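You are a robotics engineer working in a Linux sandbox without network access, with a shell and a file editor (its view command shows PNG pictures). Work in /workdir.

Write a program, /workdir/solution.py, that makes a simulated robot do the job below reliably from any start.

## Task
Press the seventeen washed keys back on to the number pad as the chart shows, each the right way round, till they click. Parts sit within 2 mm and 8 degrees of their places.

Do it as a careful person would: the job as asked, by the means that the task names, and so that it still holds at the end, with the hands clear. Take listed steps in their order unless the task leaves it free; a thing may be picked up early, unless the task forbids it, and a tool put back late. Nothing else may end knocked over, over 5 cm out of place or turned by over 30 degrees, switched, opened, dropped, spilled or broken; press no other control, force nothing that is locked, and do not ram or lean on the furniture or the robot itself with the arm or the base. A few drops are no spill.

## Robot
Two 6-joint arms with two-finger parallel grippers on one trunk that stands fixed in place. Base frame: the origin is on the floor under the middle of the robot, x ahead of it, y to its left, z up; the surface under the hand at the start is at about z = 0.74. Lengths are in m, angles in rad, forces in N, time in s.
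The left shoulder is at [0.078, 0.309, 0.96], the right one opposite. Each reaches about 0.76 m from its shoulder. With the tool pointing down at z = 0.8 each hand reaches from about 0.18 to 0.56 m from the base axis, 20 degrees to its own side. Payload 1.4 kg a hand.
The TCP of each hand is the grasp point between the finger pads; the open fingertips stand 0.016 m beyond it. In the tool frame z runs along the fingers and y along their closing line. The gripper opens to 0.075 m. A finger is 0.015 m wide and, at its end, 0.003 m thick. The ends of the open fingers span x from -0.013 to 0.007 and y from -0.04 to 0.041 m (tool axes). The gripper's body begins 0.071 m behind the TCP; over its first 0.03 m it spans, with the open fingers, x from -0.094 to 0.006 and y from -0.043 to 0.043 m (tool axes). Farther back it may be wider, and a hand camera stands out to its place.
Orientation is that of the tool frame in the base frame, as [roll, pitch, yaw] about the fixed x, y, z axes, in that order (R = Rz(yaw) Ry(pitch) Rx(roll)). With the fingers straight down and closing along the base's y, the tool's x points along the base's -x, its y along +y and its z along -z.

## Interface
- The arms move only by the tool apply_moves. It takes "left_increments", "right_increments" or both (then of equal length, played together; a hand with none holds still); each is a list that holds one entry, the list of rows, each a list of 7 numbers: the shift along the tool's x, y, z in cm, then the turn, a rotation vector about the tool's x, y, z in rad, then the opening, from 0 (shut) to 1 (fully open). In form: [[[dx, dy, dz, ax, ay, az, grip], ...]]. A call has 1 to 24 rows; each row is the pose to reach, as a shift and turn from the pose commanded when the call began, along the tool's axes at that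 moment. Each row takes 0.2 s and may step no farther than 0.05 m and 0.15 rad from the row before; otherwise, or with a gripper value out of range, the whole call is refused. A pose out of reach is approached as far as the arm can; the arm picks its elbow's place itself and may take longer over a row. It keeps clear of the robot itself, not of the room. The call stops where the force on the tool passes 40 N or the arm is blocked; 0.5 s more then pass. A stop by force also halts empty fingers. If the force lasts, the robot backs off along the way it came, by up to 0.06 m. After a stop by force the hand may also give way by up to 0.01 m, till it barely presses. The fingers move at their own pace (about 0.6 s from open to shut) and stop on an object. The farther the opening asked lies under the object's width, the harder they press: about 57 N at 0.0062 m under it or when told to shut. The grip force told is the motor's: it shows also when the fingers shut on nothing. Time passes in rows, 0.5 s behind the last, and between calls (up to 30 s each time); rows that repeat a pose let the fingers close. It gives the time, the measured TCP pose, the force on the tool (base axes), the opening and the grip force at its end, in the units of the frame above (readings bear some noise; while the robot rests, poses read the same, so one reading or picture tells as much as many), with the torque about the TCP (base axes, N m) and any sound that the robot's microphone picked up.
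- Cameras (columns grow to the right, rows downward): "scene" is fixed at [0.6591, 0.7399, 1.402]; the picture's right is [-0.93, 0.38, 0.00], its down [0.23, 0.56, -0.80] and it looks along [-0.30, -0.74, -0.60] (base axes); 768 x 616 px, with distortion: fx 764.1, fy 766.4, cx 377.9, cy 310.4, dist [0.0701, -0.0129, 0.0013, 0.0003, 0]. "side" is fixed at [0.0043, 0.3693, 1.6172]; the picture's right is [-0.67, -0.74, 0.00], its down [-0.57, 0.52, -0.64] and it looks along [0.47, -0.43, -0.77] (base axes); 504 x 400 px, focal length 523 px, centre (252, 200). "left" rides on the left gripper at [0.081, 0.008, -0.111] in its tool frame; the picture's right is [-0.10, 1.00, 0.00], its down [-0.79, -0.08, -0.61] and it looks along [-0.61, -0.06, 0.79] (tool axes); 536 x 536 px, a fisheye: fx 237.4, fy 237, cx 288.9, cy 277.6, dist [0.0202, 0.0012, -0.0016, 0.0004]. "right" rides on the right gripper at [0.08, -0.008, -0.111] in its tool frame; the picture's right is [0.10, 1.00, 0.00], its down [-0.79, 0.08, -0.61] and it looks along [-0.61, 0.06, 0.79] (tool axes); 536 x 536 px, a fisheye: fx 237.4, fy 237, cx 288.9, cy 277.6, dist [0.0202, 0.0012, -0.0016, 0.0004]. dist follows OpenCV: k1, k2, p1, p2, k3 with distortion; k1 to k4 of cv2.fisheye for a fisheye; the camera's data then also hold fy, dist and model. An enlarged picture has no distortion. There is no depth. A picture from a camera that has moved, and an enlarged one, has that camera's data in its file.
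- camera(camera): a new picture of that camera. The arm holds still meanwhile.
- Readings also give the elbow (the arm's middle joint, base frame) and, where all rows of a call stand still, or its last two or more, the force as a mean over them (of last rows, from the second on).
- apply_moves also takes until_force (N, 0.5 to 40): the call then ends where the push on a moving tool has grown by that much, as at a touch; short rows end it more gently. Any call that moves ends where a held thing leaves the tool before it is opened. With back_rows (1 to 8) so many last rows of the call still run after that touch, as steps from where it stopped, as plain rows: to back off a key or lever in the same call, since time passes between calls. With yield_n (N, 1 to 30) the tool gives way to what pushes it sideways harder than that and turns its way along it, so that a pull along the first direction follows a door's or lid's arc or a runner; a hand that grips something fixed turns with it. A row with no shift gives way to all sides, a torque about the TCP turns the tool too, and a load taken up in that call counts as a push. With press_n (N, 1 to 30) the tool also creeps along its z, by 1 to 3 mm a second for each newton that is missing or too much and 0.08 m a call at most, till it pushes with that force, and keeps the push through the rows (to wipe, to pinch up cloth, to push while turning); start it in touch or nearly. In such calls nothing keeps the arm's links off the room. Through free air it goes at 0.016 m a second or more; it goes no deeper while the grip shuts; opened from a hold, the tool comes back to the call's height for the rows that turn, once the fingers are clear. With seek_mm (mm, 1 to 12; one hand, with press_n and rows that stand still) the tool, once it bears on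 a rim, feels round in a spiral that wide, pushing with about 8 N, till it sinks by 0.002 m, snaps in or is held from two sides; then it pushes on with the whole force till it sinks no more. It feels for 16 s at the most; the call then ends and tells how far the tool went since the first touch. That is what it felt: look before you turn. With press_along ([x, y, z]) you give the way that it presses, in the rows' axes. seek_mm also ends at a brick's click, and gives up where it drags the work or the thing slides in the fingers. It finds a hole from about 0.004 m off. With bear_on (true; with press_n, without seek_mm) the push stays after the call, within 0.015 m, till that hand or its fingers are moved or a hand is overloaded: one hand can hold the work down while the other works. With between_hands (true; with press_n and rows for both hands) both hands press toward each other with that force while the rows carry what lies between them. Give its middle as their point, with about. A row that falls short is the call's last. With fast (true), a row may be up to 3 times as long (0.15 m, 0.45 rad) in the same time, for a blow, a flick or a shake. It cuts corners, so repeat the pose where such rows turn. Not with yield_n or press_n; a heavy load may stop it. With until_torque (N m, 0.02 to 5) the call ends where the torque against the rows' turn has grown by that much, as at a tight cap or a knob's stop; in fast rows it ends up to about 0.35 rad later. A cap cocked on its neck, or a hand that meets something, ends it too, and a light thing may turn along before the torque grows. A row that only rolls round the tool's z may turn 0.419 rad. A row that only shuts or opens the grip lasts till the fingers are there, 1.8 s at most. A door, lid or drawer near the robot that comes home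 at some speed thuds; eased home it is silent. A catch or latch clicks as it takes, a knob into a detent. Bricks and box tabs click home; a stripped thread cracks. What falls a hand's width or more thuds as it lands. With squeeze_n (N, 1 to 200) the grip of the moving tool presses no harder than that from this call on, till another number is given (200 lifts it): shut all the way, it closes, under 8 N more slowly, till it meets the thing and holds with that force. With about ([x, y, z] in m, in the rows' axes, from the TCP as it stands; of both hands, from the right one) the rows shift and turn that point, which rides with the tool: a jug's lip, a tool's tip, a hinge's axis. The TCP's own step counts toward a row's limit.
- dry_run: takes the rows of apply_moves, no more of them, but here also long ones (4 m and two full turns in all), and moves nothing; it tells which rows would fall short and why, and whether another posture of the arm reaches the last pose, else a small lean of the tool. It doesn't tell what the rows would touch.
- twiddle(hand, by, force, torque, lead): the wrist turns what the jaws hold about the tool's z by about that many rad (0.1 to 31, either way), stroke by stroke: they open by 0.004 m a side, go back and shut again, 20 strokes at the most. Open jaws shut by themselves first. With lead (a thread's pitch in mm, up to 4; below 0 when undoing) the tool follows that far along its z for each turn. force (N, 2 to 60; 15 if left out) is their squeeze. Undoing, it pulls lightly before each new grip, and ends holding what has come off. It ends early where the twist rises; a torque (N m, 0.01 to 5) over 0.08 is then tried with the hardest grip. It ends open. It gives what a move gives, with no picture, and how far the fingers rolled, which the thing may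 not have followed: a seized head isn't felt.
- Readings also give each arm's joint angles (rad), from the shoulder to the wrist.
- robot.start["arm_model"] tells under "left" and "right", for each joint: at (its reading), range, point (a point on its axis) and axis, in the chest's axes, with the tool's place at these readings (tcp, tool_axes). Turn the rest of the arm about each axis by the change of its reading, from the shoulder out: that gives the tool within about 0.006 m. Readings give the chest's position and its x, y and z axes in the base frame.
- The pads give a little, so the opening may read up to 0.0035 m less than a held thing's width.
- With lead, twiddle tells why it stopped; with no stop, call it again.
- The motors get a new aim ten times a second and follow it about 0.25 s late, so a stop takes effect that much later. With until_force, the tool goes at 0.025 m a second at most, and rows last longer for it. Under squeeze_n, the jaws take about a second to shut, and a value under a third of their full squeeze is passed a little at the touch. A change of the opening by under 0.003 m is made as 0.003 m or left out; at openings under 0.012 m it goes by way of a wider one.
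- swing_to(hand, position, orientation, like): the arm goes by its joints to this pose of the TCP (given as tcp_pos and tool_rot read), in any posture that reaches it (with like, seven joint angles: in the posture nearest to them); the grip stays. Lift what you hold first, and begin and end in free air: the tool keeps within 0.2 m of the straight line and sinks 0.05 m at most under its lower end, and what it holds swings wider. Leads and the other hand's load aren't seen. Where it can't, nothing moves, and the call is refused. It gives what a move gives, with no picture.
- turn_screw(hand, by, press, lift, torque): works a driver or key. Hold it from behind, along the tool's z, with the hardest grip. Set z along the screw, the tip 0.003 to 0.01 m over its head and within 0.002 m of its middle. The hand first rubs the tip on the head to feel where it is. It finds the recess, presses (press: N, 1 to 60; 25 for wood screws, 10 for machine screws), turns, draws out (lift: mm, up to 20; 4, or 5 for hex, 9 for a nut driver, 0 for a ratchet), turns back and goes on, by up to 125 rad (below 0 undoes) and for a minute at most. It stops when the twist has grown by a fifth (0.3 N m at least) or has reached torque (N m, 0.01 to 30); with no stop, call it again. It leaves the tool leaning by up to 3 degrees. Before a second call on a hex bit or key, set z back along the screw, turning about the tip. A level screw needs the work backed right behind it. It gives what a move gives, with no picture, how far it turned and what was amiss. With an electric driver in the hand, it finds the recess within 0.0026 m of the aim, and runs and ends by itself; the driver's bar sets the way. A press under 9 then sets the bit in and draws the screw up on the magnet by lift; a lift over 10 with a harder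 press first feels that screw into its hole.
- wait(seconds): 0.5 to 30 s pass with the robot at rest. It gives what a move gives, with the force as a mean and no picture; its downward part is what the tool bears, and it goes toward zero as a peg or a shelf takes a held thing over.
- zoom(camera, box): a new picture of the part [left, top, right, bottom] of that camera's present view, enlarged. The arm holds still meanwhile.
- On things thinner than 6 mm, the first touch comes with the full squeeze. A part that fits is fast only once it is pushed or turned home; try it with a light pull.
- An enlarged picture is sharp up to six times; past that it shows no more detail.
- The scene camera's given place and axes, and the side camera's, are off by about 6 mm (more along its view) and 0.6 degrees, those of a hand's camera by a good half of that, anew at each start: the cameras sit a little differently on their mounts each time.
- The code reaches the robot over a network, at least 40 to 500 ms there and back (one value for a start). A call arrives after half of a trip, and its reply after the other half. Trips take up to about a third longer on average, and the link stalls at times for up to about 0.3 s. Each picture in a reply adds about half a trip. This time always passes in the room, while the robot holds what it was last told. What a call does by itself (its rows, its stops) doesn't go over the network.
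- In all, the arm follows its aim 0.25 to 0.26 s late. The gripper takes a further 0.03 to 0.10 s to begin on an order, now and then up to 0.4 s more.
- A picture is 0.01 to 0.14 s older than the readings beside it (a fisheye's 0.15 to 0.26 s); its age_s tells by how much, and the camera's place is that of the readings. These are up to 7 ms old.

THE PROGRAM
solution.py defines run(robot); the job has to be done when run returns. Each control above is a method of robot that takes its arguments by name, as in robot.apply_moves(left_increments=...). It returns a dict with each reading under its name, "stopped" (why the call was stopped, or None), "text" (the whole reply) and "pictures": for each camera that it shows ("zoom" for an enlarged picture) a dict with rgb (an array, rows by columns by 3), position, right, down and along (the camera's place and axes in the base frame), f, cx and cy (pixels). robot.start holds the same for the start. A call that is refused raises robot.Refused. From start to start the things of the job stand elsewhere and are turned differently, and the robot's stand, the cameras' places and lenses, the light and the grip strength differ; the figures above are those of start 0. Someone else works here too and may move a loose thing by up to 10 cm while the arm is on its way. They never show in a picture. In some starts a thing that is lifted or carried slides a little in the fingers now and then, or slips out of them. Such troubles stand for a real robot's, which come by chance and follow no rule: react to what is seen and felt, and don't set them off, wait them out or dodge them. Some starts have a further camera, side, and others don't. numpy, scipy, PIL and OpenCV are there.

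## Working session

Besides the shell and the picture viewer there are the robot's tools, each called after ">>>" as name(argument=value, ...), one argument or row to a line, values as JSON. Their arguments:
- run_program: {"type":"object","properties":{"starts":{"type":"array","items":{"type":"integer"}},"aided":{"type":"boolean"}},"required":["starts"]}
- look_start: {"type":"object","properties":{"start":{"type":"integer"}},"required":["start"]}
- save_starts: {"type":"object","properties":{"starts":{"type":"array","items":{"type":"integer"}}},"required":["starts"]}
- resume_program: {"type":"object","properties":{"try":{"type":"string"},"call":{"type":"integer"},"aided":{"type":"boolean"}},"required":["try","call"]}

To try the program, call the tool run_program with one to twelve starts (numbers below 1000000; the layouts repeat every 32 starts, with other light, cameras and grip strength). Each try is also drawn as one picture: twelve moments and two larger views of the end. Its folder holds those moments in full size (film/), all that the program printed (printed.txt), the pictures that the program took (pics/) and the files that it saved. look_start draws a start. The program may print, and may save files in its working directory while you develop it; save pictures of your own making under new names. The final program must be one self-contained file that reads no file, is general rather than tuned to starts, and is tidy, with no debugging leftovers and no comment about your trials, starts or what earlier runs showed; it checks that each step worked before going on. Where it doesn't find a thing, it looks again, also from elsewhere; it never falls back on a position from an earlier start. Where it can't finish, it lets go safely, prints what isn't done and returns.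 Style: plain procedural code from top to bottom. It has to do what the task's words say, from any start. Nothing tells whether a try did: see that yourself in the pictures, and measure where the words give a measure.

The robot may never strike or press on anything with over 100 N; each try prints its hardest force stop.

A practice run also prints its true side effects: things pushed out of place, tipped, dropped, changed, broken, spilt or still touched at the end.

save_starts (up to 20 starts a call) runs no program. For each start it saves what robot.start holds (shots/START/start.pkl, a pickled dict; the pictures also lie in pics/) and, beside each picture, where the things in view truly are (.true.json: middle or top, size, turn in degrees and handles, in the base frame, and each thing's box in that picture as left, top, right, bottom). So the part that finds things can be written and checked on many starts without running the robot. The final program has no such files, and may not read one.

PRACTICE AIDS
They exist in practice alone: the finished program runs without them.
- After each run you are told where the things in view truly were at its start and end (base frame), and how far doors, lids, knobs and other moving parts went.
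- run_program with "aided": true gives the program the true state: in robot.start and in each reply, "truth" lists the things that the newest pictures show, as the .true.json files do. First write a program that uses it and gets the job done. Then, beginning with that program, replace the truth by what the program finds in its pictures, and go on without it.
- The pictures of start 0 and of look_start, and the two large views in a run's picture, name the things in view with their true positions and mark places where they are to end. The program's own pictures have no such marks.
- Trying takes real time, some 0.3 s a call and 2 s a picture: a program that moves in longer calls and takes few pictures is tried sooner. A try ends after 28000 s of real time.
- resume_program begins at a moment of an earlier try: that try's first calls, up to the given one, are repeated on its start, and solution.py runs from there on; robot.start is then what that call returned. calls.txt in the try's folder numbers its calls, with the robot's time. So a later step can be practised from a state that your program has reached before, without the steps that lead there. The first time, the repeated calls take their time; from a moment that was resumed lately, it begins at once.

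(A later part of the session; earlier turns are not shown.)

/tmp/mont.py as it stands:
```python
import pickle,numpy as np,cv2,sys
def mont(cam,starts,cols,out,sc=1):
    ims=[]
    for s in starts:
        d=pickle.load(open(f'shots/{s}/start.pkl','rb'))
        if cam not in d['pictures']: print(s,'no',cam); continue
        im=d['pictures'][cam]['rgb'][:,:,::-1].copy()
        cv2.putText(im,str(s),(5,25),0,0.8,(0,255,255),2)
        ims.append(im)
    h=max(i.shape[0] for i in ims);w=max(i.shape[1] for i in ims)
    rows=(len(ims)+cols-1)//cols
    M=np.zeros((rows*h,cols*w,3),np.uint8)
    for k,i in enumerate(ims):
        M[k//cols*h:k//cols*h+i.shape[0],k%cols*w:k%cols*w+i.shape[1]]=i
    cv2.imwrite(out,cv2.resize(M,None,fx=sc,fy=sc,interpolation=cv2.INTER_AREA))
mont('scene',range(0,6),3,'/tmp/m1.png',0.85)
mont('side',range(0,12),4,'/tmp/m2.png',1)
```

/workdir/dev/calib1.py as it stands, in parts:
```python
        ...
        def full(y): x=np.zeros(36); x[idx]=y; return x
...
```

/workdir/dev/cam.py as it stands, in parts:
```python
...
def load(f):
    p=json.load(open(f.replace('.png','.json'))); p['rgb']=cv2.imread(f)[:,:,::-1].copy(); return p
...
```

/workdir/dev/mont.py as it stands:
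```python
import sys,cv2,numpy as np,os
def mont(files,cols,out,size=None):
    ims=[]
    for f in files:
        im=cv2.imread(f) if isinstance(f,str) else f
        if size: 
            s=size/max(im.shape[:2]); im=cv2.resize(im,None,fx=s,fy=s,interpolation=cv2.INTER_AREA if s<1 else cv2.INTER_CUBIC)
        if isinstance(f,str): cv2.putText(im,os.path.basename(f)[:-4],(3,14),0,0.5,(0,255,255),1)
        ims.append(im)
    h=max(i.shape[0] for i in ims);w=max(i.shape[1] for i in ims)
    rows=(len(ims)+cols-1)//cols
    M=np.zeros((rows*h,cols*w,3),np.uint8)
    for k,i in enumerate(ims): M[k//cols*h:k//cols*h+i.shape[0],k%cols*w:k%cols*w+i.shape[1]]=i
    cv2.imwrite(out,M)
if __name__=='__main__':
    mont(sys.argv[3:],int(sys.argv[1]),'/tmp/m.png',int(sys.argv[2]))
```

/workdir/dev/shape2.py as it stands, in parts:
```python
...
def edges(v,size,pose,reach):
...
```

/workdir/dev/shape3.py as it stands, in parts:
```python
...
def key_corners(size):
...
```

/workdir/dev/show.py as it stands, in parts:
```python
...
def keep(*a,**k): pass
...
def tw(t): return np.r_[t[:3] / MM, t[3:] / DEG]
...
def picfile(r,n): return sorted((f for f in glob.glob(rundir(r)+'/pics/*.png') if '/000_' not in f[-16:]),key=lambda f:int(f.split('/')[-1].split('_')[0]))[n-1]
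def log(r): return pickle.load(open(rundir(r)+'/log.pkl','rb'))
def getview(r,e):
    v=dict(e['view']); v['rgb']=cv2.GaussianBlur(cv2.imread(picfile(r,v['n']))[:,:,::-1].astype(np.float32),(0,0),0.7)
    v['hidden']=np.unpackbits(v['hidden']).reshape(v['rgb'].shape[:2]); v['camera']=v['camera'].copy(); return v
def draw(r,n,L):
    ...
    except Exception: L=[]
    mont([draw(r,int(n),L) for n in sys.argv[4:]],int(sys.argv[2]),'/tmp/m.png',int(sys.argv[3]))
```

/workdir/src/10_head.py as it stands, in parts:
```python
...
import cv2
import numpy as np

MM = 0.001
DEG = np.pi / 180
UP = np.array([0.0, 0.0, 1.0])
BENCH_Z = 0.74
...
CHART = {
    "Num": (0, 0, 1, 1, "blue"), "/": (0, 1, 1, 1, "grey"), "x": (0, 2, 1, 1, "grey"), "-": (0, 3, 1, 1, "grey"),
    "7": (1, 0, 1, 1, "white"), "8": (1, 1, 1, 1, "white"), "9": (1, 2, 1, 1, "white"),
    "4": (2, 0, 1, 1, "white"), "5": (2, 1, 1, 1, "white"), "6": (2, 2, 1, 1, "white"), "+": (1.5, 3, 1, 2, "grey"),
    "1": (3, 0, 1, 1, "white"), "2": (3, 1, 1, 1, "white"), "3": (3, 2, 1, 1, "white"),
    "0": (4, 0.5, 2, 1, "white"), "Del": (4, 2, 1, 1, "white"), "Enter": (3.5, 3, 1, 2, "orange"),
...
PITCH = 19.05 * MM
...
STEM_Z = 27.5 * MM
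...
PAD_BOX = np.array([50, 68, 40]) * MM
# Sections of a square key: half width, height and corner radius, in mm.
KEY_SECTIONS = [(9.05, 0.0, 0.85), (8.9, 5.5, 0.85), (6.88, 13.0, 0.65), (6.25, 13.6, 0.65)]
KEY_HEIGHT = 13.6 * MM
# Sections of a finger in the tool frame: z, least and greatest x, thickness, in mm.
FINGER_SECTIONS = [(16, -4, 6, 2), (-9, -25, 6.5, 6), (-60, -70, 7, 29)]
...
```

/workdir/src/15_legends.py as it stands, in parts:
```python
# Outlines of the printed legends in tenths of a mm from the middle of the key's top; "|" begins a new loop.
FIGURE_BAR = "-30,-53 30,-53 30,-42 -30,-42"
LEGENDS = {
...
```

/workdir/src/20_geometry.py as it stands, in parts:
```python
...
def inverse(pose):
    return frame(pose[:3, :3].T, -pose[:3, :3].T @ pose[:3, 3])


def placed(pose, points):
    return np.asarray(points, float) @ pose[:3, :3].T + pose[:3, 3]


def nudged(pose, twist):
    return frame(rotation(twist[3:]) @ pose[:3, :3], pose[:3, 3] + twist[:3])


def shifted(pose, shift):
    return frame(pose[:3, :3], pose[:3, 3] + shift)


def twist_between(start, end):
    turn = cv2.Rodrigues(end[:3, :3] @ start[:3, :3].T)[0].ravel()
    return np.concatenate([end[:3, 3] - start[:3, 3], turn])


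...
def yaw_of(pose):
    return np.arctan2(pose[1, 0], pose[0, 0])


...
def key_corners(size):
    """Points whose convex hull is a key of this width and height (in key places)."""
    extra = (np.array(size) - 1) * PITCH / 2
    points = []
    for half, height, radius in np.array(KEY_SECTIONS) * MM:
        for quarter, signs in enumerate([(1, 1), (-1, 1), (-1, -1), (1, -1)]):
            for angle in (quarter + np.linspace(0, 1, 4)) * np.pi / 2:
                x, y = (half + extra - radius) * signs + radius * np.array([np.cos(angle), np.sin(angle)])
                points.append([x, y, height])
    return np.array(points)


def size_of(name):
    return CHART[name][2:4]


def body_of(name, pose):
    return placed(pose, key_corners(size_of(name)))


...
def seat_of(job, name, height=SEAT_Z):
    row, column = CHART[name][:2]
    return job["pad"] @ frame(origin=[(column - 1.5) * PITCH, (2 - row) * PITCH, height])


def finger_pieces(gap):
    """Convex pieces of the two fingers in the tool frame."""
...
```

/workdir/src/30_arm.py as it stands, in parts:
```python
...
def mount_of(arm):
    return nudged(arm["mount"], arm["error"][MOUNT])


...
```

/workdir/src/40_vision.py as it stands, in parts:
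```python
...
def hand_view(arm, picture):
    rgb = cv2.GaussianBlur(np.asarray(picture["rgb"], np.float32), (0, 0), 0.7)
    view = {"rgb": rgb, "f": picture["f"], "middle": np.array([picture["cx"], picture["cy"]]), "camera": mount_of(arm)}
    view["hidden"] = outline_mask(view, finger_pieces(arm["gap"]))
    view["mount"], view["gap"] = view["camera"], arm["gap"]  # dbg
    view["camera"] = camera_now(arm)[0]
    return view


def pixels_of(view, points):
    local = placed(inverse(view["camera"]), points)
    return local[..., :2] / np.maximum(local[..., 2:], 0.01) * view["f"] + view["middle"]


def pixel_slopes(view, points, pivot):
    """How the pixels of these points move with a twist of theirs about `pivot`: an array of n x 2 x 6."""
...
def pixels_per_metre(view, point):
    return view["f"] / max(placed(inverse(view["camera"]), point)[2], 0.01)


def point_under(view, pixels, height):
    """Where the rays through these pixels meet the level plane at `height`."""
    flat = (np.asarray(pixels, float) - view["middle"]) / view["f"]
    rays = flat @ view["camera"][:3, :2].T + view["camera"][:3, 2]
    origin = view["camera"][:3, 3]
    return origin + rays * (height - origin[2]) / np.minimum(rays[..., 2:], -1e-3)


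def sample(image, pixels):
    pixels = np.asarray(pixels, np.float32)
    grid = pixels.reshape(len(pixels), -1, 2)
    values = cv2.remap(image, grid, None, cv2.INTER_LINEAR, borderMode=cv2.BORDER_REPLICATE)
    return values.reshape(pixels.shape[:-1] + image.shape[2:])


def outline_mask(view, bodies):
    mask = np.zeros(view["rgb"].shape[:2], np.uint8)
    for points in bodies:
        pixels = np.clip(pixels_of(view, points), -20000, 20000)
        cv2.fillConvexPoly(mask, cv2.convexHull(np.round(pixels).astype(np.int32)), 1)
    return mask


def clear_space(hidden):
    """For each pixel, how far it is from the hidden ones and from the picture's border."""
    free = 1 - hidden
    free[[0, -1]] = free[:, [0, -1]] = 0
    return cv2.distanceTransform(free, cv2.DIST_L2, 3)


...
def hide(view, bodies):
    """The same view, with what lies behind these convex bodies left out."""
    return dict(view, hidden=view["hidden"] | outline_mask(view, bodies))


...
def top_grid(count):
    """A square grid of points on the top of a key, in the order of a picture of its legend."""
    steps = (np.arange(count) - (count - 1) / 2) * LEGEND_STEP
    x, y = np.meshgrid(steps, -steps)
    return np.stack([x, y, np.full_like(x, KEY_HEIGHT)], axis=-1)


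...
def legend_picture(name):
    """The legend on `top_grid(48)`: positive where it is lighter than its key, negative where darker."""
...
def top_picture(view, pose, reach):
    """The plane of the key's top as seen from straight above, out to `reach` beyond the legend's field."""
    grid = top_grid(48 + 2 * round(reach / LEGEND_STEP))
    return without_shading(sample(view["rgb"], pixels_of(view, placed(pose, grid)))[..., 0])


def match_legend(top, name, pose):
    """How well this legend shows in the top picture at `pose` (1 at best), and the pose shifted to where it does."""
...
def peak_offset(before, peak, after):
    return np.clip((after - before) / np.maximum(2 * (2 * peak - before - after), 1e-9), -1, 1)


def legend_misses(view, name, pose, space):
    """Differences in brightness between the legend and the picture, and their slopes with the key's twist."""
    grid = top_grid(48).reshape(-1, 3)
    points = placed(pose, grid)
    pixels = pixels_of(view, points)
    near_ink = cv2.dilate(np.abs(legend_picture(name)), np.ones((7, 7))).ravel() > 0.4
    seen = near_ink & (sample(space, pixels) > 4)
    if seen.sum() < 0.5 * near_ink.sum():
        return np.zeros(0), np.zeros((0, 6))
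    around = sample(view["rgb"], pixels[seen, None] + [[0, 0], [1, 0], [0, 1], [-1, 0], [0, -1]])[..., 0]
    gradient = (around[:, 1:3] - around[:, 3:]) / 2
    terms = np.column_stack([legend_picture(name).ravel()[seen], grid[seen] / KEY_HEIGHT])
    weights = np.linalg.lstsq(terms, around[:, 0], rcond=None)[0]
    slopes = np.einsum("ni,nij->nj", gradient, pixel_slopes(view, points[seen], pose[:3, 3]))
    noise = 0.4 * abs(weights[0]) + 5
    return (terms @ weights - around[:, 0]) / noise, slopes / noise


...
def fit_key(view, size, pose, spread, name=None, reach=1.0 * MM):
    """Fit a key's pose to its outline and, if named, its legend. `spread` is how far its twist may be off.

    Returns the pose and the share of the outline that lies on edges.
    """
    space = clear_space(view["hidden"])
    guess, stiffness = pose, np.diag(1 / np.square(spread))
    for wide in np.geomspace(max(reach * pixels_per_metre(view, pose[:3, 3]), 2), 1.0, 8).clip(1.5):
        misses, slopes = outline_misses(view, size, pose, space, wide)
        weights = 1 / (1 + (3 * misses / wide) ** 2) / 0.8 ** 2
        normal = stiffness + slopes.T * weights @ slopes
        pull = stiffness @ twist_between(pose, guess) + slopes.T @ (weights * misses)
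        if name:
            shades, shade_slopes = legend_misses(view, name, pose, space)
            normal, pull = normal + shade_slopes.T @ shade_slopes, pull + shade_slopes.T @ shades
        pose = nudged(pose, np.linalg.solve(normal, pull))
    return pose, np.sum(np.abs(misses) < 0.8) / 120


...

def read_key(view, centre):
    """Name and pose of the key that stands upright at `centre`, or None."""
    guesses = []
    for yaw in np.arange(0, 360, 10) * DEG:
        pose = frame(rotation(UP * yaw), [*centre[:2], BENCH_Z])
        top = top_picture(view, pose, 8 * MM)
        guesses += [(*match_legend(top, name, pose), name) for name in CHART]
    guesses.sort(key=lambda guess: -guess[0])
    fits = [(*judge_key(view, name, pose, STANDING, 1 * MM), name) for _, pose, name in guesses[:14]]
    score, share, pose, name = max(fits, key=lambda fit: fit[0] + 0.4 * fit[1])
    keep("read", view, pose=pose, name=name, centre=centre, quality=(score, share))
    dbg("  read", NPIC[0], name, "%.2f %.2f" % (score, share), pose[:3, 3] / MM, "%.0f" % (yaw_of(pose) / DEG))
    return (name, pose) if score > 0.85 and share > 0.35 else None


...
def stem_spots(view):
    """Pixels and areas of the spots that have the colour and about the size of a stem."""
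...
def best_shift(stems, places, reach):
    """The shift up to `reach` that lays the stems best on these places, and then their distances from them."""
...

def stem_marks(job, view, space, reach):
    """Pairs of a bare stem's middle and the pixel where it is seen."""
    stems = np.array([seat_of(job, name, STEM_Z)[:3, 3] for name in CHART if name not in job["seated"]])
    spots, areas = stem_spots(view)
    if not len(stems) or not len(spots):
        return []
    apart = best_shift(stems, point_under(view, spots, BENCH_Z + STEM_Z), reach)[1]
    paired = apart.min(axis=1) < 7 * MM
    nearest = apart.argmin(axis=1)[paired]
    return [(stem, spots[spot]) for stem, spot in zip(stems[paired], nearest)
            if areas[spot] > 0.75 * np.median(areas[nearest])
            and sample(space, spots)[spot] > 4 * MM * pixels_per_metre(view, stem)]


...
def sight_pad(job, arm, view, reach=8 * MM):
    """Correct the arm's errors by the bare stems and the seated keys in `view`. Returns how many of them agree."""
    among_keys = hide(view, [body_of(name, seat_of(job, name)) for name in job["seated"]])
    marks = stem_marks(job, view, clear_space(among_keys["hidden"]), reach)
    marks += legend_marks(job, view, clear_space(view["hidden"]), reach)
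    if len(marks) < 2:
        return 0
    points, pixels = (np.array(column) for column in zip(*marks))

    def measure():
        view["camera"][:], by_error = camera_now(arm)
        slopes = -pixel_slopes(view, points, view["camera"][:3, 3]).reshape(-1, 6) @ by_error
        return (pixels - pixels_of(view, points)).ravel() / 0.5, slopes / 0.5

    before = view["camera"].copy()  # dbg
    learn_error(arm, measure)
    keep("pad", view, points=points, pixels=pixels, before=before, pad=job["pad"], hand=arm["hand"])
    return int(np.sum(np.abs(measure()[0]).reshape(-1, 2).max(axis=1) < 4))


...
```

```bash
cd /workdir
python - <<'E'
import re
p='/workdir/src/10_head.py'; s=open(p).read()
a=s.index('# Sections of a square key'); b=s.index('# Sections of a finger')
s=s[:a]+'''# A square key is the hull of three rings of balls: their distance from its middle and their height.
KEY_RINGS = np.array([(8.05, 0.95), (7.88, 5.9), (5.95, 13.1)]) * MM
KEY_ROUNDING = 0.95 * MM
KEY_HEIGHT = 14.05 * MM
'''+s[b:]
open(p,'w').write(s)
p='/workdir/src/20_geometry.py'; s=open(p).read()
a=s.index('    extra = (np.array(size)'); b=s.index('def size_of')
s=s[:a]+'''    extra = (np.array(size) - 1) * PITCH / 2
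    ball = [(np.cos(round_z) * np.cos(rise), np.sin(round_z) * np.cos(rise), np.sin(rise))
            for round_z in np.linspace(0, np.pi / 2, 5) for rise in np.linspace(-np.pi / 2, np.pi / 2, 11)]
    corner = np.vstack([np.append(half + extra, height) + KEY_ROUNDING * np.array(ball) for half, height in KEY_RINGS])
    points = np.vstack([corner * [x, y, 1] for x in (-1, 1) for y in (-1, 1)])
    return points[ConvexHull(points).vertices]


'''+s[b:]
open(p,'w').write(s)
p='/workdir/src/10_head.py'; s=open(p).read()
s=s.replace('import numpy as np\n','import numpy as np\nfrom scipy.spatial import ConvexHull\n'); open(p,'w').write(s)
E
cat > /tmp/b.py <<'E'
import sys; sys.path.insert(0,'/workdir/dev')
from show import *
np.set_printoptions(precision=2)
print(len(key_corners((1,1))))
E,P,_=pickle.load(open('/tmp/shape3ball.pkl','rb'))
for e,p in sorted(zip(E,P),key=lambda t:t[0]['name']):
    v=getview(20,e); name=e['name']
    top=sample(v['rgb'],pixels_of(v,placed(p,top_grid(48))))[...,0]
    W=np.eye(2,3,dtype=np.float32)
    try: c,W=cv2.findTransformECC(legend_picture(name),top,W,cv2.MOTION_AFFINE,(3,100,1e-6),None,5)
    except Exception: continue
    m=np.array([23.5,23.5]); d=(W[:,:2]@m+W[:,2]-m)*[.25,-.25]
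    ray=placed(inverse(p),v['camera'][:3,3])-UP*KEY_HEIGHT
    print(name,v['n'],'%.2f'%c,'shift',d,'tan',ray[:2]/ray[2],'A',W[:,:2].ravel())
E
python /tmp/b.py
```

```text
228
+ 35 0.99 shift [-0.38  0.32] tan [ 0.28 -0.53] A [ 1.    0.   -0.    1.02]
+ 46 1.00 shift [-0.88  0.91] tan [0.21 0.04] A [ 0.95 -0.    0.    0.96]
- 27 0.99 shift [0.07 0.29] tan [-0.08 -0.6 ] A [ 1.   -0.01  0.01  1.03]
- 78 0.93 shift [0.16 0.55] tan [-0.34 -2.49] A [0.99 0.22 0.01 0.9 ]
- 82 0.97 shift [0.33 0.08] tan [-0.36 -0.45] A [ 0.98 -0.36  0.01  0.93]
- 83 0.94 shift [ 0.07 -0.49] tan [-0.22 -2.32] A [0.97 0.03 0.02 0.97]
/ 36 0.98 shift [-0.05  0.34] tan [ 0.01 -0.56] A [ 1.04  0.03 -0.1   0.97]
/ 47 0.98 shift [ 0.7  -0.44] tan [-0.38  0.02] A [0.99 0.02 0.01 0.97]
/ 58 0.98 shift [0.07 0.56] tan [-0.21 -1.6 ] A [ 0.9  -0.05  0.03  1.02]
/ 59 0.96 shift [0.19 1.05] tan [-0.13 -2.18] A [ 1.09  0.09 -0.45  0.77]
/ 60 0.96 shift [0.08 0.77] tan [-0.17 -2.14] A [ 1.1   0.07 -0.44  0.78]
/ 61 0.97 shift [0.19 0.98] tan [-0.11 -2.15] A [ 1.08  0.09 -0.45  0.78]
/ 62 0.95 shift [-0.06  0.46] tan [-0.14 -1.94] A [ 0.95  0.   -0.29  0.79]
/ 63 0.91 shift [-0.1   0.36] tan [-0.16 -2.2 ] A [ 0.97  0.03 -0.24  0.84]
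/ 64 0.93 shift [0.03 0.64] tan [-0.16 -2.21] A [ 1.09  0.07 -0.45  0.82]
/ 65 0.93 shift [0.02 0.5 ] tan [-0.15 -2.25] A [ 1.08  0.07 -0.44  0.82]
/ 66 0.83 shift [ 0.97 -0.23] tan [-0.18 -3.34] A [ 0.93  0.11 -0.35  0.82]
0 44 0.98 shift [ 0.14 -0.14] tan [-0.56 -0.18] A [ 1.01 -0.    0.    1.  ]
1 39 0.97 shift [ 0.2  -0.12] tan [-0.42 -0.26] A [ 0.97 -0.   -0.    1.  ]
2 14 0.98 shift [0.2  0.03] tan [-0.22 -0.39] A [ 0.98 -0.01  0.    0.99]
3 15 0.97 shift [ 0.01 -0.15] tan [ 0.09 -0.23] A [ 0.99  0.   -0.    1.  ]
4 25 0.96 shift [-0.42  0.27] tan [ 0.95 -0.8 ] A [ 0.98 -0.01  0.02  0.98]
5 48 0.99 shift [0.46 0.27] tan [-0.4  -0.51] A [ 0.96 -0.   -0.01  0.96]
6 18 0.99 shift [-0.23  0.05] tan [ 0.64 -0.57] A [ 1.   -0.01  0.01  1.  ]
7 31 0.95 shift [ 0.64 -0.77] tan [ 0.2  -0.23] A [ 1.04 -0.01  0.02  1.09]
8 20 1.00 shift [-0.47  0.01] tan [ 1.1  -0.31] A [ 1.01  0.01 -0.01  0.98]
9 41 0.98 shift [-0.08  0.03] tan [ 0.37 -0.73] A [ 1.    0.01 -0.01  1.  ]
Del 19 0.97 shift [-0.53  0.33] tan [ 0.96 -0.75] A [ 0.98 -0.    0.01  0.99]
Enter 38 0.98 shift [-0.23 -0.13] tan [0.18 0.04] A [ 0.99 -0.    0.    1.01]
Num 40 0.97 shift [ 0.  -0.1] tan [ 0.23 -0.26] A [1.   0.01 0.   1.03]
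Num 49 0.97 shift [-0.06  0.49] tan [ 0.09 -1.71] A [ 1.   -0.01  0.    0.99]
Num 50 0.85 shift [0.06 0.73] tan [ 0.24 -2.47] A [ 1.   -0.05  0.02  0.88]
Num 51 0.88 shift [0.06 0.9 ] tan [ 0.12 -2.34] A [ 0.99 -0.05  0.01  0.89]
Num 52 0.79 shift [0.04 0.58] tan [ 0.21 -2.37] A [ 0.99 -0.03 -0.    0.81]
Num 53 0.82 shift [0.02 0.52] tan [ 0.21 -2.39] A [ 0.99 -0.02 -0.02  0.77]
Num 54 0.84 shift [0.02 0.63] tan [ 0.2  -2.39] A [ 0.99 -0.03  0.01  0.87]
Num 55 0.82 shift [0.04 0.69] tan [ 0.21 -2.36] A [ 0.99 -0.03  0.    0.86]
Num 56 0.83 shift [0.04 0.72] tan [ 0.2  -2.31] A [ 1.   -0.05  0.01  0.81]
x 21 0.98 shift [-0.25 -0.39] tan [0.46 1.28] A [ 1.01 -0.01  0.    1.03]
x 68 0.98 shift [-0.74  0.15] tan [ 1.81 -0.11] A [ 1.01 -0.01  0.01  1.01]
x 69 0.95 shift [-1.15  0.04] tan [ 2.56 -0.19] A [0.95 0.   0.   0.97]
x 70 0.90 shift [-0.22 -0.03] tan [ 2.76 -0.21] A [ 0.93 -0.   -0.    0.95]
x 71 0.86 shift [-0.81  0.03] tan [ 2.86 -0.27] A [0.95 0.04 0.03 0.91]
x 72 0.88 shift [-0.84  0.05] tan [ 2.75 -0.27] A [0.97 0.02 0.02 0.95]
x 74 0.89 shift [-0.49  0.01] tan [ 2.55 -0.24] A [0.94 0.02 0.01 0.96]
x 75 0.89 shift [-0.39 -0.  ] tan [ 2.56 -0.24] A [ 0.94 -0.    0.    0.96]
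x 76 0.88 shift [-0.87  0.07] tan [ 2.74 -0.28] A [0.98 0.03 0.02 0.94]
```

```bash
cd /workdir && cat > /tmp/c.py <<'E'
import sys; sys.path.insert(0,'/workdir/dev')
from show import *
L=log(20)
ims=[]
for n,k in ((4,5),(9,8),(55,0),(55,6),(65,0),(65,5),(75,0),(90,1)):
    e=[e for e in L if e['tag']=='pad' and e['view']['n']==n][0]
    im=cv2.imread(picfile(20,n)).astype(np.float32); v=e['view']
    c=e['pixels'][k]; h=int(pixels_per_metre(v,e['points'][k])*.009); x0,y0=int(c[0]-h),int(c[1]-h)
    crop=im[max(y0,0):y0+2*h,max(x0,0):x0+2*h]; s=400/(2*h)
    crop=np.clip(255*(crop/np.percentile(crop,97))**0.8,0,255).astype(np.uint8)
    crop=cv2.resize(crop,(400,400),interpolation=cv2.INTER_CUBIC)
    for z in (-2,0,2.2):
        q=(pixels_of(v,e['points'][k]+UP*z*MM)-[x0,y0]+.5)*s; cv2.circle(crop,(int(q[0]),int(q[1])),2,(0,255,255),-1)
    r=v['camera'][:3,3]-e['points'][k]; crop=cv2.rotate(crop,cv2.ROTATE_180); cv2.putText(crop,'%d %d'%(n,np.degrees(np.arccos(r[2]/np.linalg.norm(r)))),(5,25),0,.8,(0,255,255),2)
    ims.append(crop)
mont(ims,4,'/tmp/m.png',400)
E
python /tmp/c.py
```

```text
(no output)
```

View /tmp/m.png

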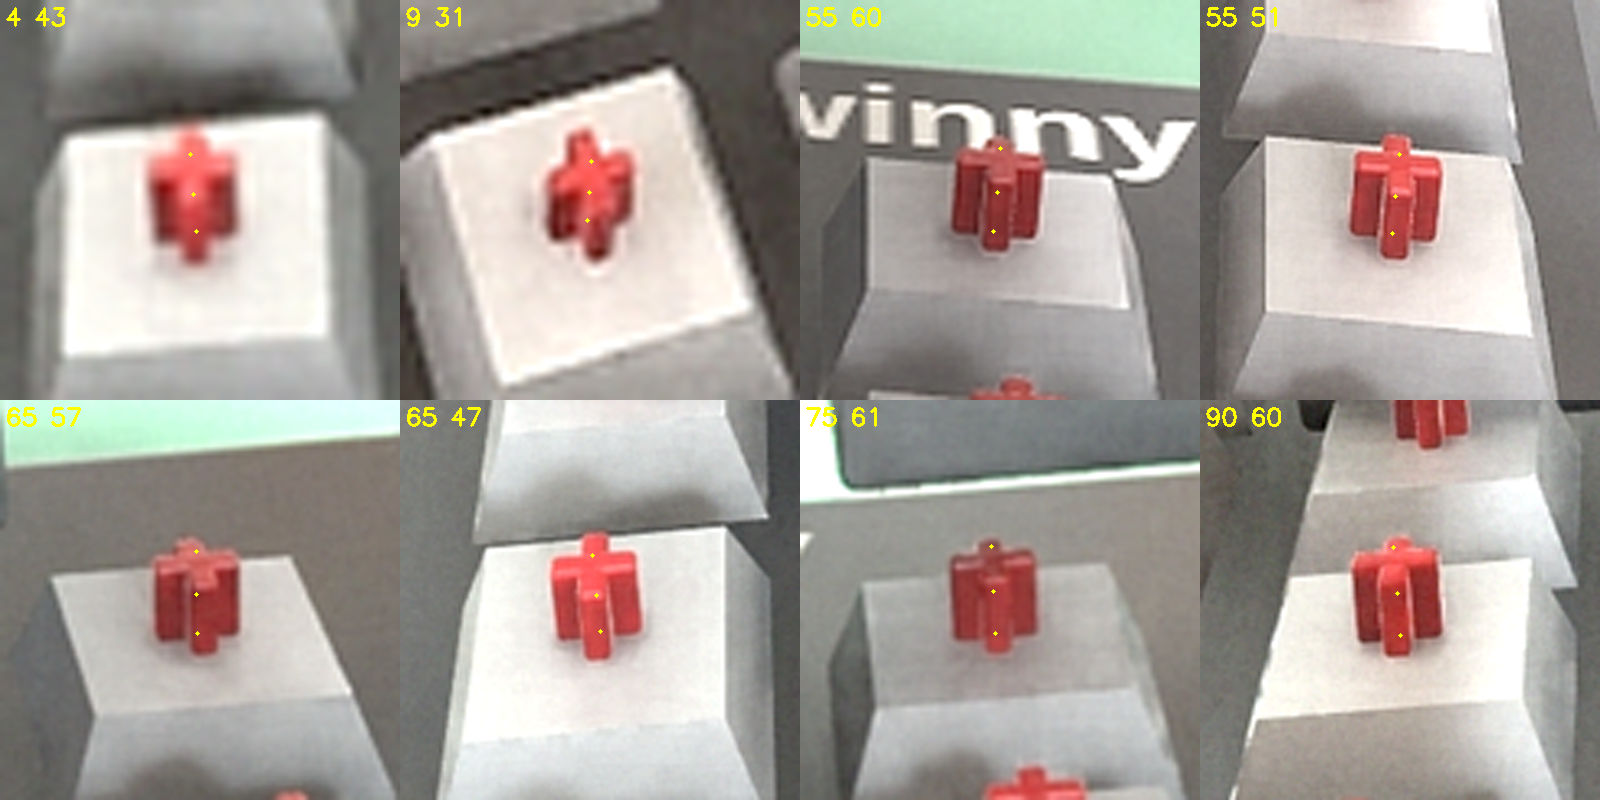

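```bash
cd /workdir && cp -r src old/src_v2 && python - <<'E'
p='/workdir/src/40_vision.py'; s=open(p).read()
a=s.index('def legend_misses'); b=s.index('def read_key')
s=s[:a]+'''def legend_mark(view, name, pose, reach):
    """How well the legend shows near `pose`, the middle of its ink on the key, and the pixel where that is seen."""
    score, seen = match_legend(top_picture(view, pose, reach), name, pose)
    ink = top_grid(48)[np.abs(legend_picture(name)) > 0.4]
    whole = sample(view["space"], pixels_of(view, placed(seen, ink))).min() > 1
    return score * whole, ink.mean(axis=0), pixels_of(view, placed(seen, ink.mean(axis=0)))


def outline_of(view, size, pose):
    """Points spread along the part of a key's outline that is in sight, their pixels and the outline's tangents."""
    corners = placed(pose, key_corners(size))
    pixels = pixels_of(view, corners)
    ring = cv2.convexHull(pixels.astype(np.float32), returnPoints=False).ravel()
    sides = pixels[np.roll(ring, -1)] - pixels[ring]
    lengths = np.linalg.norm(sides, axis=1)
    along = (np.arange(120) + 0.5) / 120 * lengths.sum()
    side = np.searchsorted(np.cumsum(lengths), along)
    rest = ((np.cumsum(lengths)[side] - along) / lengths[side])[:, None]
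    points = corners[ring][side] * rest + corners[np.roll(ring, -1)][side] * (1 - rest)
    return points, pixels_of(view, points), sides[side] / lengths[side, None]


def outline_misses(view, size, pose, reach):
    """Distances in pixels from the key's outline to the nearest clear edges, and their slopes with its twist.

    Also returns the share of the outline in sight that lies on such edges.
    """
    points, pixels, tangents = outline_of(view, size, pose)
    normals = tangents[:, ::-1] * [1, -1]
    steps = np.arange(-round(2 * reach) - 2, round(2 * reach) + 3) / 2
    lines = pixels[:, None] + steps[:, None] * normals[:, None]
    colours = sum(sample(view["rgb"], lines + aside * tangents[:, None]) for aside in (-1.5, 0, 1.5)) / 3
    strength = np.linalg.norm(colours[:, 2:] - colours[:, :-2], axis=2)
    best = (strength[:, 1:-1] * np.exp(-0.5 * (steps[2:-2] / reach) ** 2)).argmax(axis=1) + 1
    before, peak, after = (strength[np.arange(len(best)), best + step] for step in (-1, 0, 1))
    misses = steps[best + 1] + peak_offset(before, peak, after) / 2
    in_sight = sample(view["space"], pixels) > reach + 2
    clear = in_sight & (peak > 3.5) & (peak >= before) & (peak >= after)
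    slopes = np.einsum("ni,nij->nj", normals, pixel_slopes(view, points, pose[:3, 3]))
    return misses[clear], slopes[clear], np.sum(np.abs(misses[clear]) < 0.7) / max(in_sight.sum(), 50)


def fit_key(view, size, pose, spread, mark=None, reach=1.0 * MM):
    """Fit a key's pose to its outline and to a `mark`, a point of it and its pixel.

    `spread` is how far the pose's twist may be off. Returns the pose and the share of the outline that lies on edges.
    """
    guess, stiffness = pose, np.diag(1 / np.square(spread))
    for wide in np.geomspace(max(reach * pixels_per_metre(view, pose[:3, 3]), 2), 1.2, 9).clip(1.5):
        misses, slopes, share = outline_misses(view, size, pose, wide)
        weights = 1 / (1 + (3 * misses / wide) ** 2) / 0.6 ** 2
        if mark:
            point = placed(pose, [mark[0]])
            miss = mark[1] - pixels_of(view, point)[0]
            misses, slopes = np.append(misses, miss), np.vstack([slopes, pixel_slopes(view, point, pose[:3, 3])[0]])
            weights = np.append(weights, np.full(2, (0.06 * MM * pixels_per_metre(view, point[0])) ** -2))
        normal = stiffness + slopes.T * weights @ slopes
        pull = stiffness @ twist_between(pose, guess) + slopes.T @ (weights * misses)
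        pose = nudged(pose, np.linalg.solve(normal, pull))
    return pose, share


STANDING = np.array([10 * MM, 10 * MM, 3 * MM, 0.7 * DEG, 0.7 * DEG, 15 * DEG])
HELD = np.array([0.6 * MM, 0.6 * MM, 0.6 * MM, 1.5 * DEG, 1.5 * DEG, 1.5 * DEG])
SLID = np.array([4 * MM, 4 * MM, 4 * MM, 8 * DEG, 8 * DEG, 8 * DEG])


def judge_key(view, name, pose, spread, reach):
    """Fit this key near `pose`. Returns how well its legend and its outline agree, and its pose."""
    score, point, pixel = legend_mark(view, name, pose, reach)
    if score > 0.6:
        across = (pixel - pixels_of(view, placed(pose, point))) / pixels_per_metre(view, placed(pose, point))
        pose = shifted(pose, view["camera"][:3, :2] @ across)
    pose, share = fit_key(view, size_of(name), pose, spread, (point, pixel) if score > 0.6 else None)
    return legend_mark(view, name, pose, 0.5 * MM)[0], share, pose


def track_key(view, name, guesses, spread, reach):
    """The pose of this key if it is seen within `reach` of one of the guessed poses, else None."""
    fits = [judge_key(view, name, guess, spread, reach) for guess in guesses]
    score, share, pose = max(fits, key=lambda fit: fit[0] + fit[1])
    keep("track", view, pose=pose, name=name, guess=guesses[0], spread=spread, reach=reach, quality=(score, share))
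    return pose if share > (0.3 if score > 0.7 else 0.6) else None


'''+s[b:]
s=s.replace('np.full_like(x, KEY_HEIGHT)','np.full_like(x, LEGEND_Z)')
s=s.replace('''    return dict(view, hidden=view["hidden"] | outline_mask(view, bodies))''','''    hidden = view["hidden"] | outline_mask(view, bodies)
    return dict(view, hidden=hidden, space=clear_space(hidden))''')
s=s.replace('''"camera": mount_of(arm)}
    view["hidden"] = outline_mask(view, finger_pieces(arm["gap"]))
''','''"camera": mount_of(arm)}
    view = hide(dict(view, hidden=0), finger_pieces(arm["gap"]))
''')
a=s.index('def stem_marks'); b=s.index('    if len(marks) < 2')
s=s[:a]+'''def stem_marks(job, view, reach):
    """Pairs of a bare stem's middle and the pixel where it is seen."""
    stems = np.array([seat_of(job, name, STEM_Z)[:3, 3] for name in CHART if name not in job["seated"]])
    spots, areas = stem_spots(view)
    if not len(stems) or not len(spots):
        return []
    apart = best_shift(stems, point_under(view, spots, BENCH_Z + STEM_Z), reach)[1]
    paired = apart.min(axis=1) < 7 * MM
    nearest = apart.argmin(axis=1)[paired]
    return [(stem, spots[spot]) for stem, spot in zip(stems[paired], nearest)
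            if areas[spot] > 0.75 * np.median(areas[nearest])
            and sample(view["space"], spots)[spot] > 4 * MM * pixels_per_metre(view, stem)]


def legend_marks(job, view, reach):
    """Pairs of the middle of a seated key's legend and the pixel where it is seen."""
    marks = {name: legend_mark(view, name, seat_of(job, name), reach) for name in job["clicked"]}
    return [(placed(seat_of(job, name), point), pixel) for name, (score, point, pixel) in marks.items() if score > 0.75]


def sight_pad(job, arm, view, reach=8 * MM):
    """Correct the arm's errors by the bare stems and the seated keys in `view`. Returns how many of them agree."""
    among_keys = hide(view, [body_of(name, seat_of(job, name)) for name in job["seated"]])
    marks = stem_marks(job, among_keys, reach) + legend_marks(job, view, reach)
'''+s[b:]
open(p,'w').write(s)
p='/workdir/src/10_head.py'; s=open(p).read()
s=s.replace('KEY_HEIGHT = 14.05 * MM\n','KEY_HEIGHT = 14.05 * MM\nLEGEND_Z = 14.45 * MM\n'); open(p,'w').write(s)
p='/workdir/src/60_search.py'; s=open(p).read()
s=s.replace('clear_space(view["hidden"])','view["space"]'); open(p,'w').write(s)
p='/workdir/dev/show.py'; s=open(p).read()
s=s.replace("v['camera']=v['camera'].copy(); return v","v['camera']=v['camera'].copy(); v['space']=clear_space(v['hidden']); return v"); open(p,'w').write(s)
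E
sed -n 12,48p src/15_legends.py | cut -c1-125; python - <<'E'
import sys; sys.path.insert(0,'/workdir/dev')
from show import *
np.set_printoptions(precision=2)
for n in CHART:
    w=np.abs(legend_picture(n)); print(n,(top_grid(48)*w[...,None]).sum((0,1))[:2]/w.sum()/MM,end='; ')
E
```

```text
    "4": "17,54 2,52 -30,2 -30,-5 -28,-8 4,-8 6,-10 5,-21 8,-24 19,-23 19,-9 28,-8 30,-6 30,2 27,3 22,3 19,5 "
         "19,52 | 5,37 5,4 3,3 -17,4 -17,6 3,37",
    "5": "-23,53 -26,12 -12,12 -5,16 2,16 6,14 10,11 12,1 9,-7 2,-12 -8,-11 -14,-3 -27,-4 -26,-10 -22,-16 -13,-21 "
         "2,-23 12,-21 20,-15 24,-7 26,0 24,14 18,23 11,27 0,28 -11,24 -10,41 -9,43 21,43 22,53",
    "6": "-1,53 -13,50 -21,42 -26,26 -26,9 -24,-5 -18,-16 -8,-22 3,-23 12,-21 20,-15 24,-7 26,3 22,16 19,20 13,24 "
         "5,25 -1,25 -6,23 -11,18 -13,19 -11,32 -9,37 -4,41 4,42 11,35 23,38 20,45 16,49 8,53 | -3,15 2,15 7,13 "
         "11,6 11,-1 10,-7 7,-10 3,-12 -6,-11 -9,-7 -11,-2 -12,4 -10,9 -7,13",
    "7": "25,53 -27,53 -27,43 -26,42 10,42 11,40 -2,21 -11,3 -15,-14 -15,-23 0,-23 1,-8 6,7 12,20 25,42",
    "8": "1,54 -11,52 -17,50 -22,45 -25,36 -25,30 -23,26 -13,17 -21,12 -25,7 -27,1 -26,-9 -22,-16 -17,-19 -4,-23 "
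         "9,-22 18,-18 24,-11 26,-3 25,4 23,10 12,17 19,22 23,27 24,32 23,42 15,50 | -5,12 4,12 10,6 12,1 11,-6 "
         "6,-12 -5,-13 -11,-8 -12,-2 -12,4 -10,9 | 3,44 6,42 9,39 9,29 5,23 -3,22 -7,24 -10,28 -10,38 -6,43",
    "9": "1,54 -10,52 -18,48 -23,42 -26,33 -26,24 -25,17 -21,11 -17,7 -5,4 3,6 10,11 12,10 9,-4 3,-11 0,-12 "
         "-7,-11 -13,-4 -25,-7 -23,-13 -19,-18 -8,-23 4,-23 15,-17 22,-8 25,6 25,26 21,41 14,50 | -3,43 2,43 6,40 "
         "9,37 10,31 11,25 9,20 4,16 0,14 -8,17 -12,25 -12,31 -10,38 -7,41",
    "/": "12,42 10,39 -25,-35 -24,-37 -13,-42 -8,-36 25,35 24,37",
    "x": "-26,36 -35,25 -12,2 -12,0 -35,-24 -36,-26 -25,-36 0,-11 24,-35 26,-35 36,-25 12,1 35,24 35,27 25,36 "
         "0,11 -24,35",
    "-": "-44,6 -44,-5 -42,-8 42,-8 44,-6 44,6 42,8 -42,8",
    "+": "6,44 -6,44 -8,43 -8,8 -42,7 -44,6 -44,-6 -43,-8 -8,-9 -8,-40 -6,-44 6,-44 8,-43 8,-10 8,-8 42,-8 44,-6 "
         "44,6 42,7 8,8 8,42",
    "Num": "-53,19 -54,-15 -49,-16 -48,-15 -47,8 -34,-14 -32,-16 -25,-16 -25,19 -31,18 -31,-6 -45,18 | 6,11 0,10 "
           "-1,-6 -2,-9 -5,-11 -9,-10 -10,-8 -11,10 -17,11 -18,-8 -15,-14 -7,-16 -1,-12 1,-16 6,-16 | 14,11 "
           "14,-15 21,-15 21,2 23,5 25,6 28,6 29,3 30,-15 35,-16 36,-15 37,2 40,6 43,6 45,3 45,-15 52,-15 52,3 "
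           "51,8 48,11 42,11 36,7 31,11 25,11 22,8 20,11",
    "Del": "-51,24 -51,-25 -28,-25 -16,-20 -9,-12 -7,-2 -8,9 -13,17 -18,21 -26,24 | -40,17 -26,16 -22,13 -18,8 "
           "-17,0 -18,-7 -21,-13 -25,-16 -32,-18 -40,-18 -41,-16 -41,15 | 15,13 7,11 2,5 0,-3 0,-13 3,-19 8,-23 "
           "14,-25 22,-25 29,-21 32,-16 25,-15 21,-19 15,-19 11,-16 9,-9 11,-8 33,-8 33,-1 31,5 28,10 22,13 | 9,0 "
           "13,7 18,8 23,5 25,-1 23,-2 10,-2 | 43,27 42,25 42,-24 50,-25 51,-23 51,25 50,27",
    "Enter": "-31,17 -54,16 -54,-13 -30,-13 -30,-9 -46,-9 -48,-7 -47,0 -33,0 -32,2 -33,4 -47,5 -48,12 -46,13 "
             "-32,13 -31,14 | -7,10 -14,10 -18,7 -20,10 -24,10 -24,-13 -19,-12 -18,3 -14,6 -11,5 -9,3 -9,-12 "
             "-4,-12 -4,5 | 6,16 2,10 0,10 0,8 3,5 3,-11 6,-13 11,-13 13,-11 8,-7 8,4 9,6 12,7 13,9 9,11 8,15 | "
             "25,11 21,9 18,6 16,3 16,-4 20,-11 23,-13 28,-14 33,-12 36,-8 32,-7 29,-10 26,-10 23,-8 22,-4 36,-3 "
             "37,1 34,8 30,10 | 22,3 24,6 27,7 30,6 31,2 30,1 24,1 | 54,11 51,11 49,8 46,10 42,9 42,-11 43,-13 "
             "48,-12 48,2 51,6 55,7",
}


Num [-0.4  -0.07]; / [ 0.   -0.02]; x [ 0.03 -0.02]; - [0. 0.]; 7 [0.03 0.18]; 8 [-0.04  0.13]; 9 [0.04 0.15]; 4 [ 0.23 -0.17]; 5 [-0.1  0.1]; 6 [-0.13 -0.  ]; + [-0.01 -0.02]; 1 [-0.02 -0.56]; 2 [-0.06 -0.16]; 3 [ 0.19 -0.05]; 0 [-0.03  0.02]; Del [-0.2  -0.16]; Enter [-0.39  0.04]; 
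```

```bash
cd /workdir && cat > dev/shiftleg.py <<'E'
import re,textwrap
def shift_legends(offs,bar=(0,0)):
    p='/workdir/src/15_legends.py'; s=open(p).read(); ns={}; exec(s,ns)
    mv=lambda t,d: re.sub(r'(-?\d+),(-?\d+)',lambda m:'%d,%d'%(int(m[1])+d[0],int(m[2])+d[1]),t)
    out=s[:s.index('FIGURE_BAR')]+'FIGURE_BAR = "%s"\nLEGENDS = {\n'%mv(ns['FIGURE_BAR'],bar)
    for n,t in ns['LEGENDS'].items():
        head='    "%s": '%n; lines=textwrap.wrap(mv(t,offs.get(n,(0,0))),114-len(head),break_on_hyphens=False)
        out+=head+(' "\n'+' '*len(head)).join('"'+l for l in lines)+'",\n'
    open(p,'w').write(out+'}\n\n\n')
E
python - <<'E'
import sys; sys.path.insert(0,'/workdir/dev')
from shiftleg import *
shift_legends({**{str(i):(0,-2) for i in range(10)},'Num':(1,-2),'Enter':(-1,-1)},(0,-2))
E
cat > /tmp/d.py <<'E'
import sys,time; sys.path.insert(0,'/workdir/dev')
from show import *
np.set_printoptions(precision=2)
L=log(20)
def pnp(v,pts,pix):
    for _ in range(5):
        J=-pixel_slopes(v,pts,v['camera'][:3,3]).reshape(-1,6); r=(pix-pixels_of(v,pts)).ravel()
        v['camera']=nudged(v['camera'],np.linalg.lstsq(J,r,rcond=None)[0])
    return r.std()
for e in L:
    if e['tag']=='pad' and 53<=e['view']['n']<=91:
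        v=getview(20,e); n=v['n']; st=np.abs(e['points'][:,2]-BENCH_Z-STEM_Z)<1e-4
        if st.sum()<6: continue
        c0=v['camera'].copy(); res=pnp(v,e['points'][st],e['pixels'][st]); job={'pad':e['pad']}
        out='%d %d %.2f'%(n,st.sum(),res)
        for name,n0 in (('Num',57),('/',67)):
            if n>=n0:
                sc,sh,p=judge_key(v,name,seat_of(job,name),SLID,3*MM); out+=' | %s %.2f %.2f %s'%(name,sc,sh,tw(twist_between(np.eye(4),inverse(seat_of(job,name))@p)))
        for t in L:
            if t['tag']=='track' and t['view']['n']==n and n in (56,66,76):
                g=v['camera']@inverse(c0)@t['pose']; t0=time.time(); sc,sh,p=judge_key(v,t['name'],g,SLID,3*MM); out+='\n   HELD %s %.2f %.2f %s %.3fs'%(t['name'],sc,sh,tw(twist_between(np.eye(4),inverse(seat_of(job,t['name']))@p)),time.time()-t0)
        print(out)
for t in L:
    if t['tag']=='track' and t['view']['n']<=92:
        v=getview(20,t); held=t['spread'][0]<.005
        sc,sh,p=judge_key(v,t['name'],t['guess'],SLID if held else STANDING,t['reach'])
        tool=v['camera']@inverse(v['mount'])
        print(v['n'],t['name'],'%.2f %.2f'%(sc,sh),*(('tip',placed(inverse(p)@tool,[.006,0,.016])/MM,'%.1f'%(np.arccos(-(inverse(p)@tool)[2,2])/DEG)) if held else (p[:3,3]/MM,'%.1f'%(yaw_of(p)/DEG))))
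E
python /tmp/d.py
```

```text
53 10 0.11
54 12 0.18
55 11 0.19
56 12 0.19
   HELD Num 0.00 0.00 [ 0.01 -0.64  1.98  2.76  0.55 -0.07] 0.011s
57 6 0.17 | Num 0.91 0.81 [-0.01  0.39 -0.41  0.49  0.08 -1.27]
63 10 0.10 | Num 0.96 0.72 [-0.02  0.06 -0.33  0.03  0.2  -1.  ]
64 11 0.15 | Num 0.91 0.82 [-0.09  0.31 -0.43  0.55  0.51 -0.54]
65 11 0.12 | Num 0.91 0.82 [-0.04  0.48 -0.55  0.63  0.11 -1.05]
66 12 0.16 | Num 0.90 0.88 [ 0.02  0.36 -0.48  0.25 -0.03 -0.96]
   HELD / 0.00 0.00 [ 0.17 -1.39  1.87 -1.09 -0.59  0.21] 0.007s
67 8 0.11 | Num 0.90 0.81 [ 0.01  0.28 -0.43  0.15 -0.07 -0.93] | / 0.86 0.67 [-0.04  2.29 -1.39  2.96 -0.05 -0.21]
72 9 0.09 | Num 0.92 0.82 [-0.06  0.23 -0.44  0.2   0.09 -0.98] | / 0.95 0.68 [-0.06  0.63 -0.63  1.12 -0.29 -0.23]
73 9 0.21 | Num 0.91 0.82 [-0.06  0.28 -0.35  0.26  0.02 -1.21] | / 0.96 0.78 [-0.06  0.62 -0.52  0.8  -0.25 -0.29]
74 8 0.26 | Num 0.91 0.83 [-0.02  0.18 -0.17  0.21  0.18 -1.08] | / 0.96 0.74 [-0.08  0.73 -0.49  0.94  0.07 -0.18]
75 9 0.20 | Num 0.91 0.79 [-0.02  0.18 -0.31  0.15 -0.   -1.1 ] | / 0.96 0.80 [-0.07  0.66 -0.53  0.9  -0.13 -0.24]
76 9 0.15 | Num 0.91 0.78 [-0.01  0.17 -0.34  0.03  0.06 -1.09] | / 0.96 0.85 [-0.03  0.84 -0.63  0.78 -0.3  -0.35]
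   HELD x -0.00 0.00 [ -0.18  -1.85   2.43  -0.1    0.73 -89.61] 0.008s
77 6 0.15 | Num 0.00 0.96 [-0.14  2.03 -0.97  1.5   0.29 -0.87] | / 0.00 0.95 [ 0.08 -0.45 -0.07 -0.25 -0.16  0.09]
88 6 0.28 | Num 0.00 0.65 [ 0.23 -1.    0.24 -0.89  0.   -2.05] | / 0.96 0.88 [-0.04  0.02 -0.24 -0.08  0.14  0.02]
49 Num 0.93 0.53 [ 471.87 -271.83  739.22] -112.9
50 Num 0.93 0.65 [ 472.58 -271.58  738.29] -113.7
51 Num 0.94 0.65 [ 472.67 -270.87  738.58] -113.7
52 Num 0.81 0.86 tip [ 0.26 -2.96 10.51] 34.5
53 Num 0.69 0.95 tip [ 0.26 -3.08 10.64] 34.4
54 Num 0.88 0.87 tip [ 0.26 -3.02 10.6 ] 34.5
55 Num 0.88 0.88 tip [ 0.27 -3.08 10.66] 34.4
56 Num 0.88 0.89 tip [ 0.27 -3.25 10.77] 34.1
58 / 0.98 0.54 [386.96 193.64 743.14] -82.6
59 / 0.95 0.55 [386.74 193.69 741.41] -82.4
60 / 0.96 0.49 [386.96 193.47 741.63] -82.6
61 / 0.96 0.48 [386.59 193.21 741.58] -82.4
62 / 0.95 0.78 tip [-0.08 -1.23  9.61] 34.3
63 / 0.69 0.84 tip [-0.13 -1.78 10.03] 34.2
64 / 0.92 0.84 tip [-0.19 -1.48  9.85] 34.5
65 / 0.91 0.85 tip [-0.19 -1.63  9.99] 34.0
66 / 0.82 0.76 tip [-0.05 -3.41 11.23] 31.3
68 x 0.98 0.53 [491.85 197.24 739.88] 176.8
69 x 0.20 0.22 [501.11 196.44 736.8 ] 176.2
70 x 0.95 0.58 [492.34 197.67 738.64] 177.0
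71 x 0.93 0.87 tip [ 6.95 -0.24 11.34] 39.9
72 x 0.95 0.92 tip [ 7.41 -0.35 11.67] 38.9
73 x 0.95 0.86 tip [ 7.25 -0.3  11.46] 40.2
74 x 0.92 0.75 tip [ 7.32 -0.38 11.8 ] 37.1
75 x 0.92 0.81 tip [ 7.46 -0.41 11.81] 37.5
76 x 0.95 0.80 tip [ 6.99 -0.34 12.2 ] 39.1
78 - 0.97 0.53 [548.63 200.85 739.97] -64.1
79 - 0.24 0.62 [550.37 201.08 738.28] -63.2
80 - 0.96 0.56 [550.18 202.34 739.82] -63.3
83 - 0.97 0.49 [548.57 200.6  739.69] -63.8
84 - 0.95 0.68 [549.81 201.18 738.73] -63.3
85 - 0.96 0.51 [549.61 201.02 739.22] -63.4
86 - 0.93 0.57 [550.53 201.22 738.46] -63.0
87 - 0.90 0.84 tip [-0.3  -3.84  9.23] 43.2
88 - 0.62 0.84 tip [-0.31 -4.    9.35] 43.4
89 - 0.62 0.84 tip [-0.27 -3.81  9.26] 43.3
90 - 0.59 0.99 tip [-0.29 -3.75  9.22] 43.7
91 - -0.03 0.42 tip [0.67 4.52 4.98] 39.4
92 - 0.17 0.23 tip [0.47 8.27 6.1 ] 40.0
```

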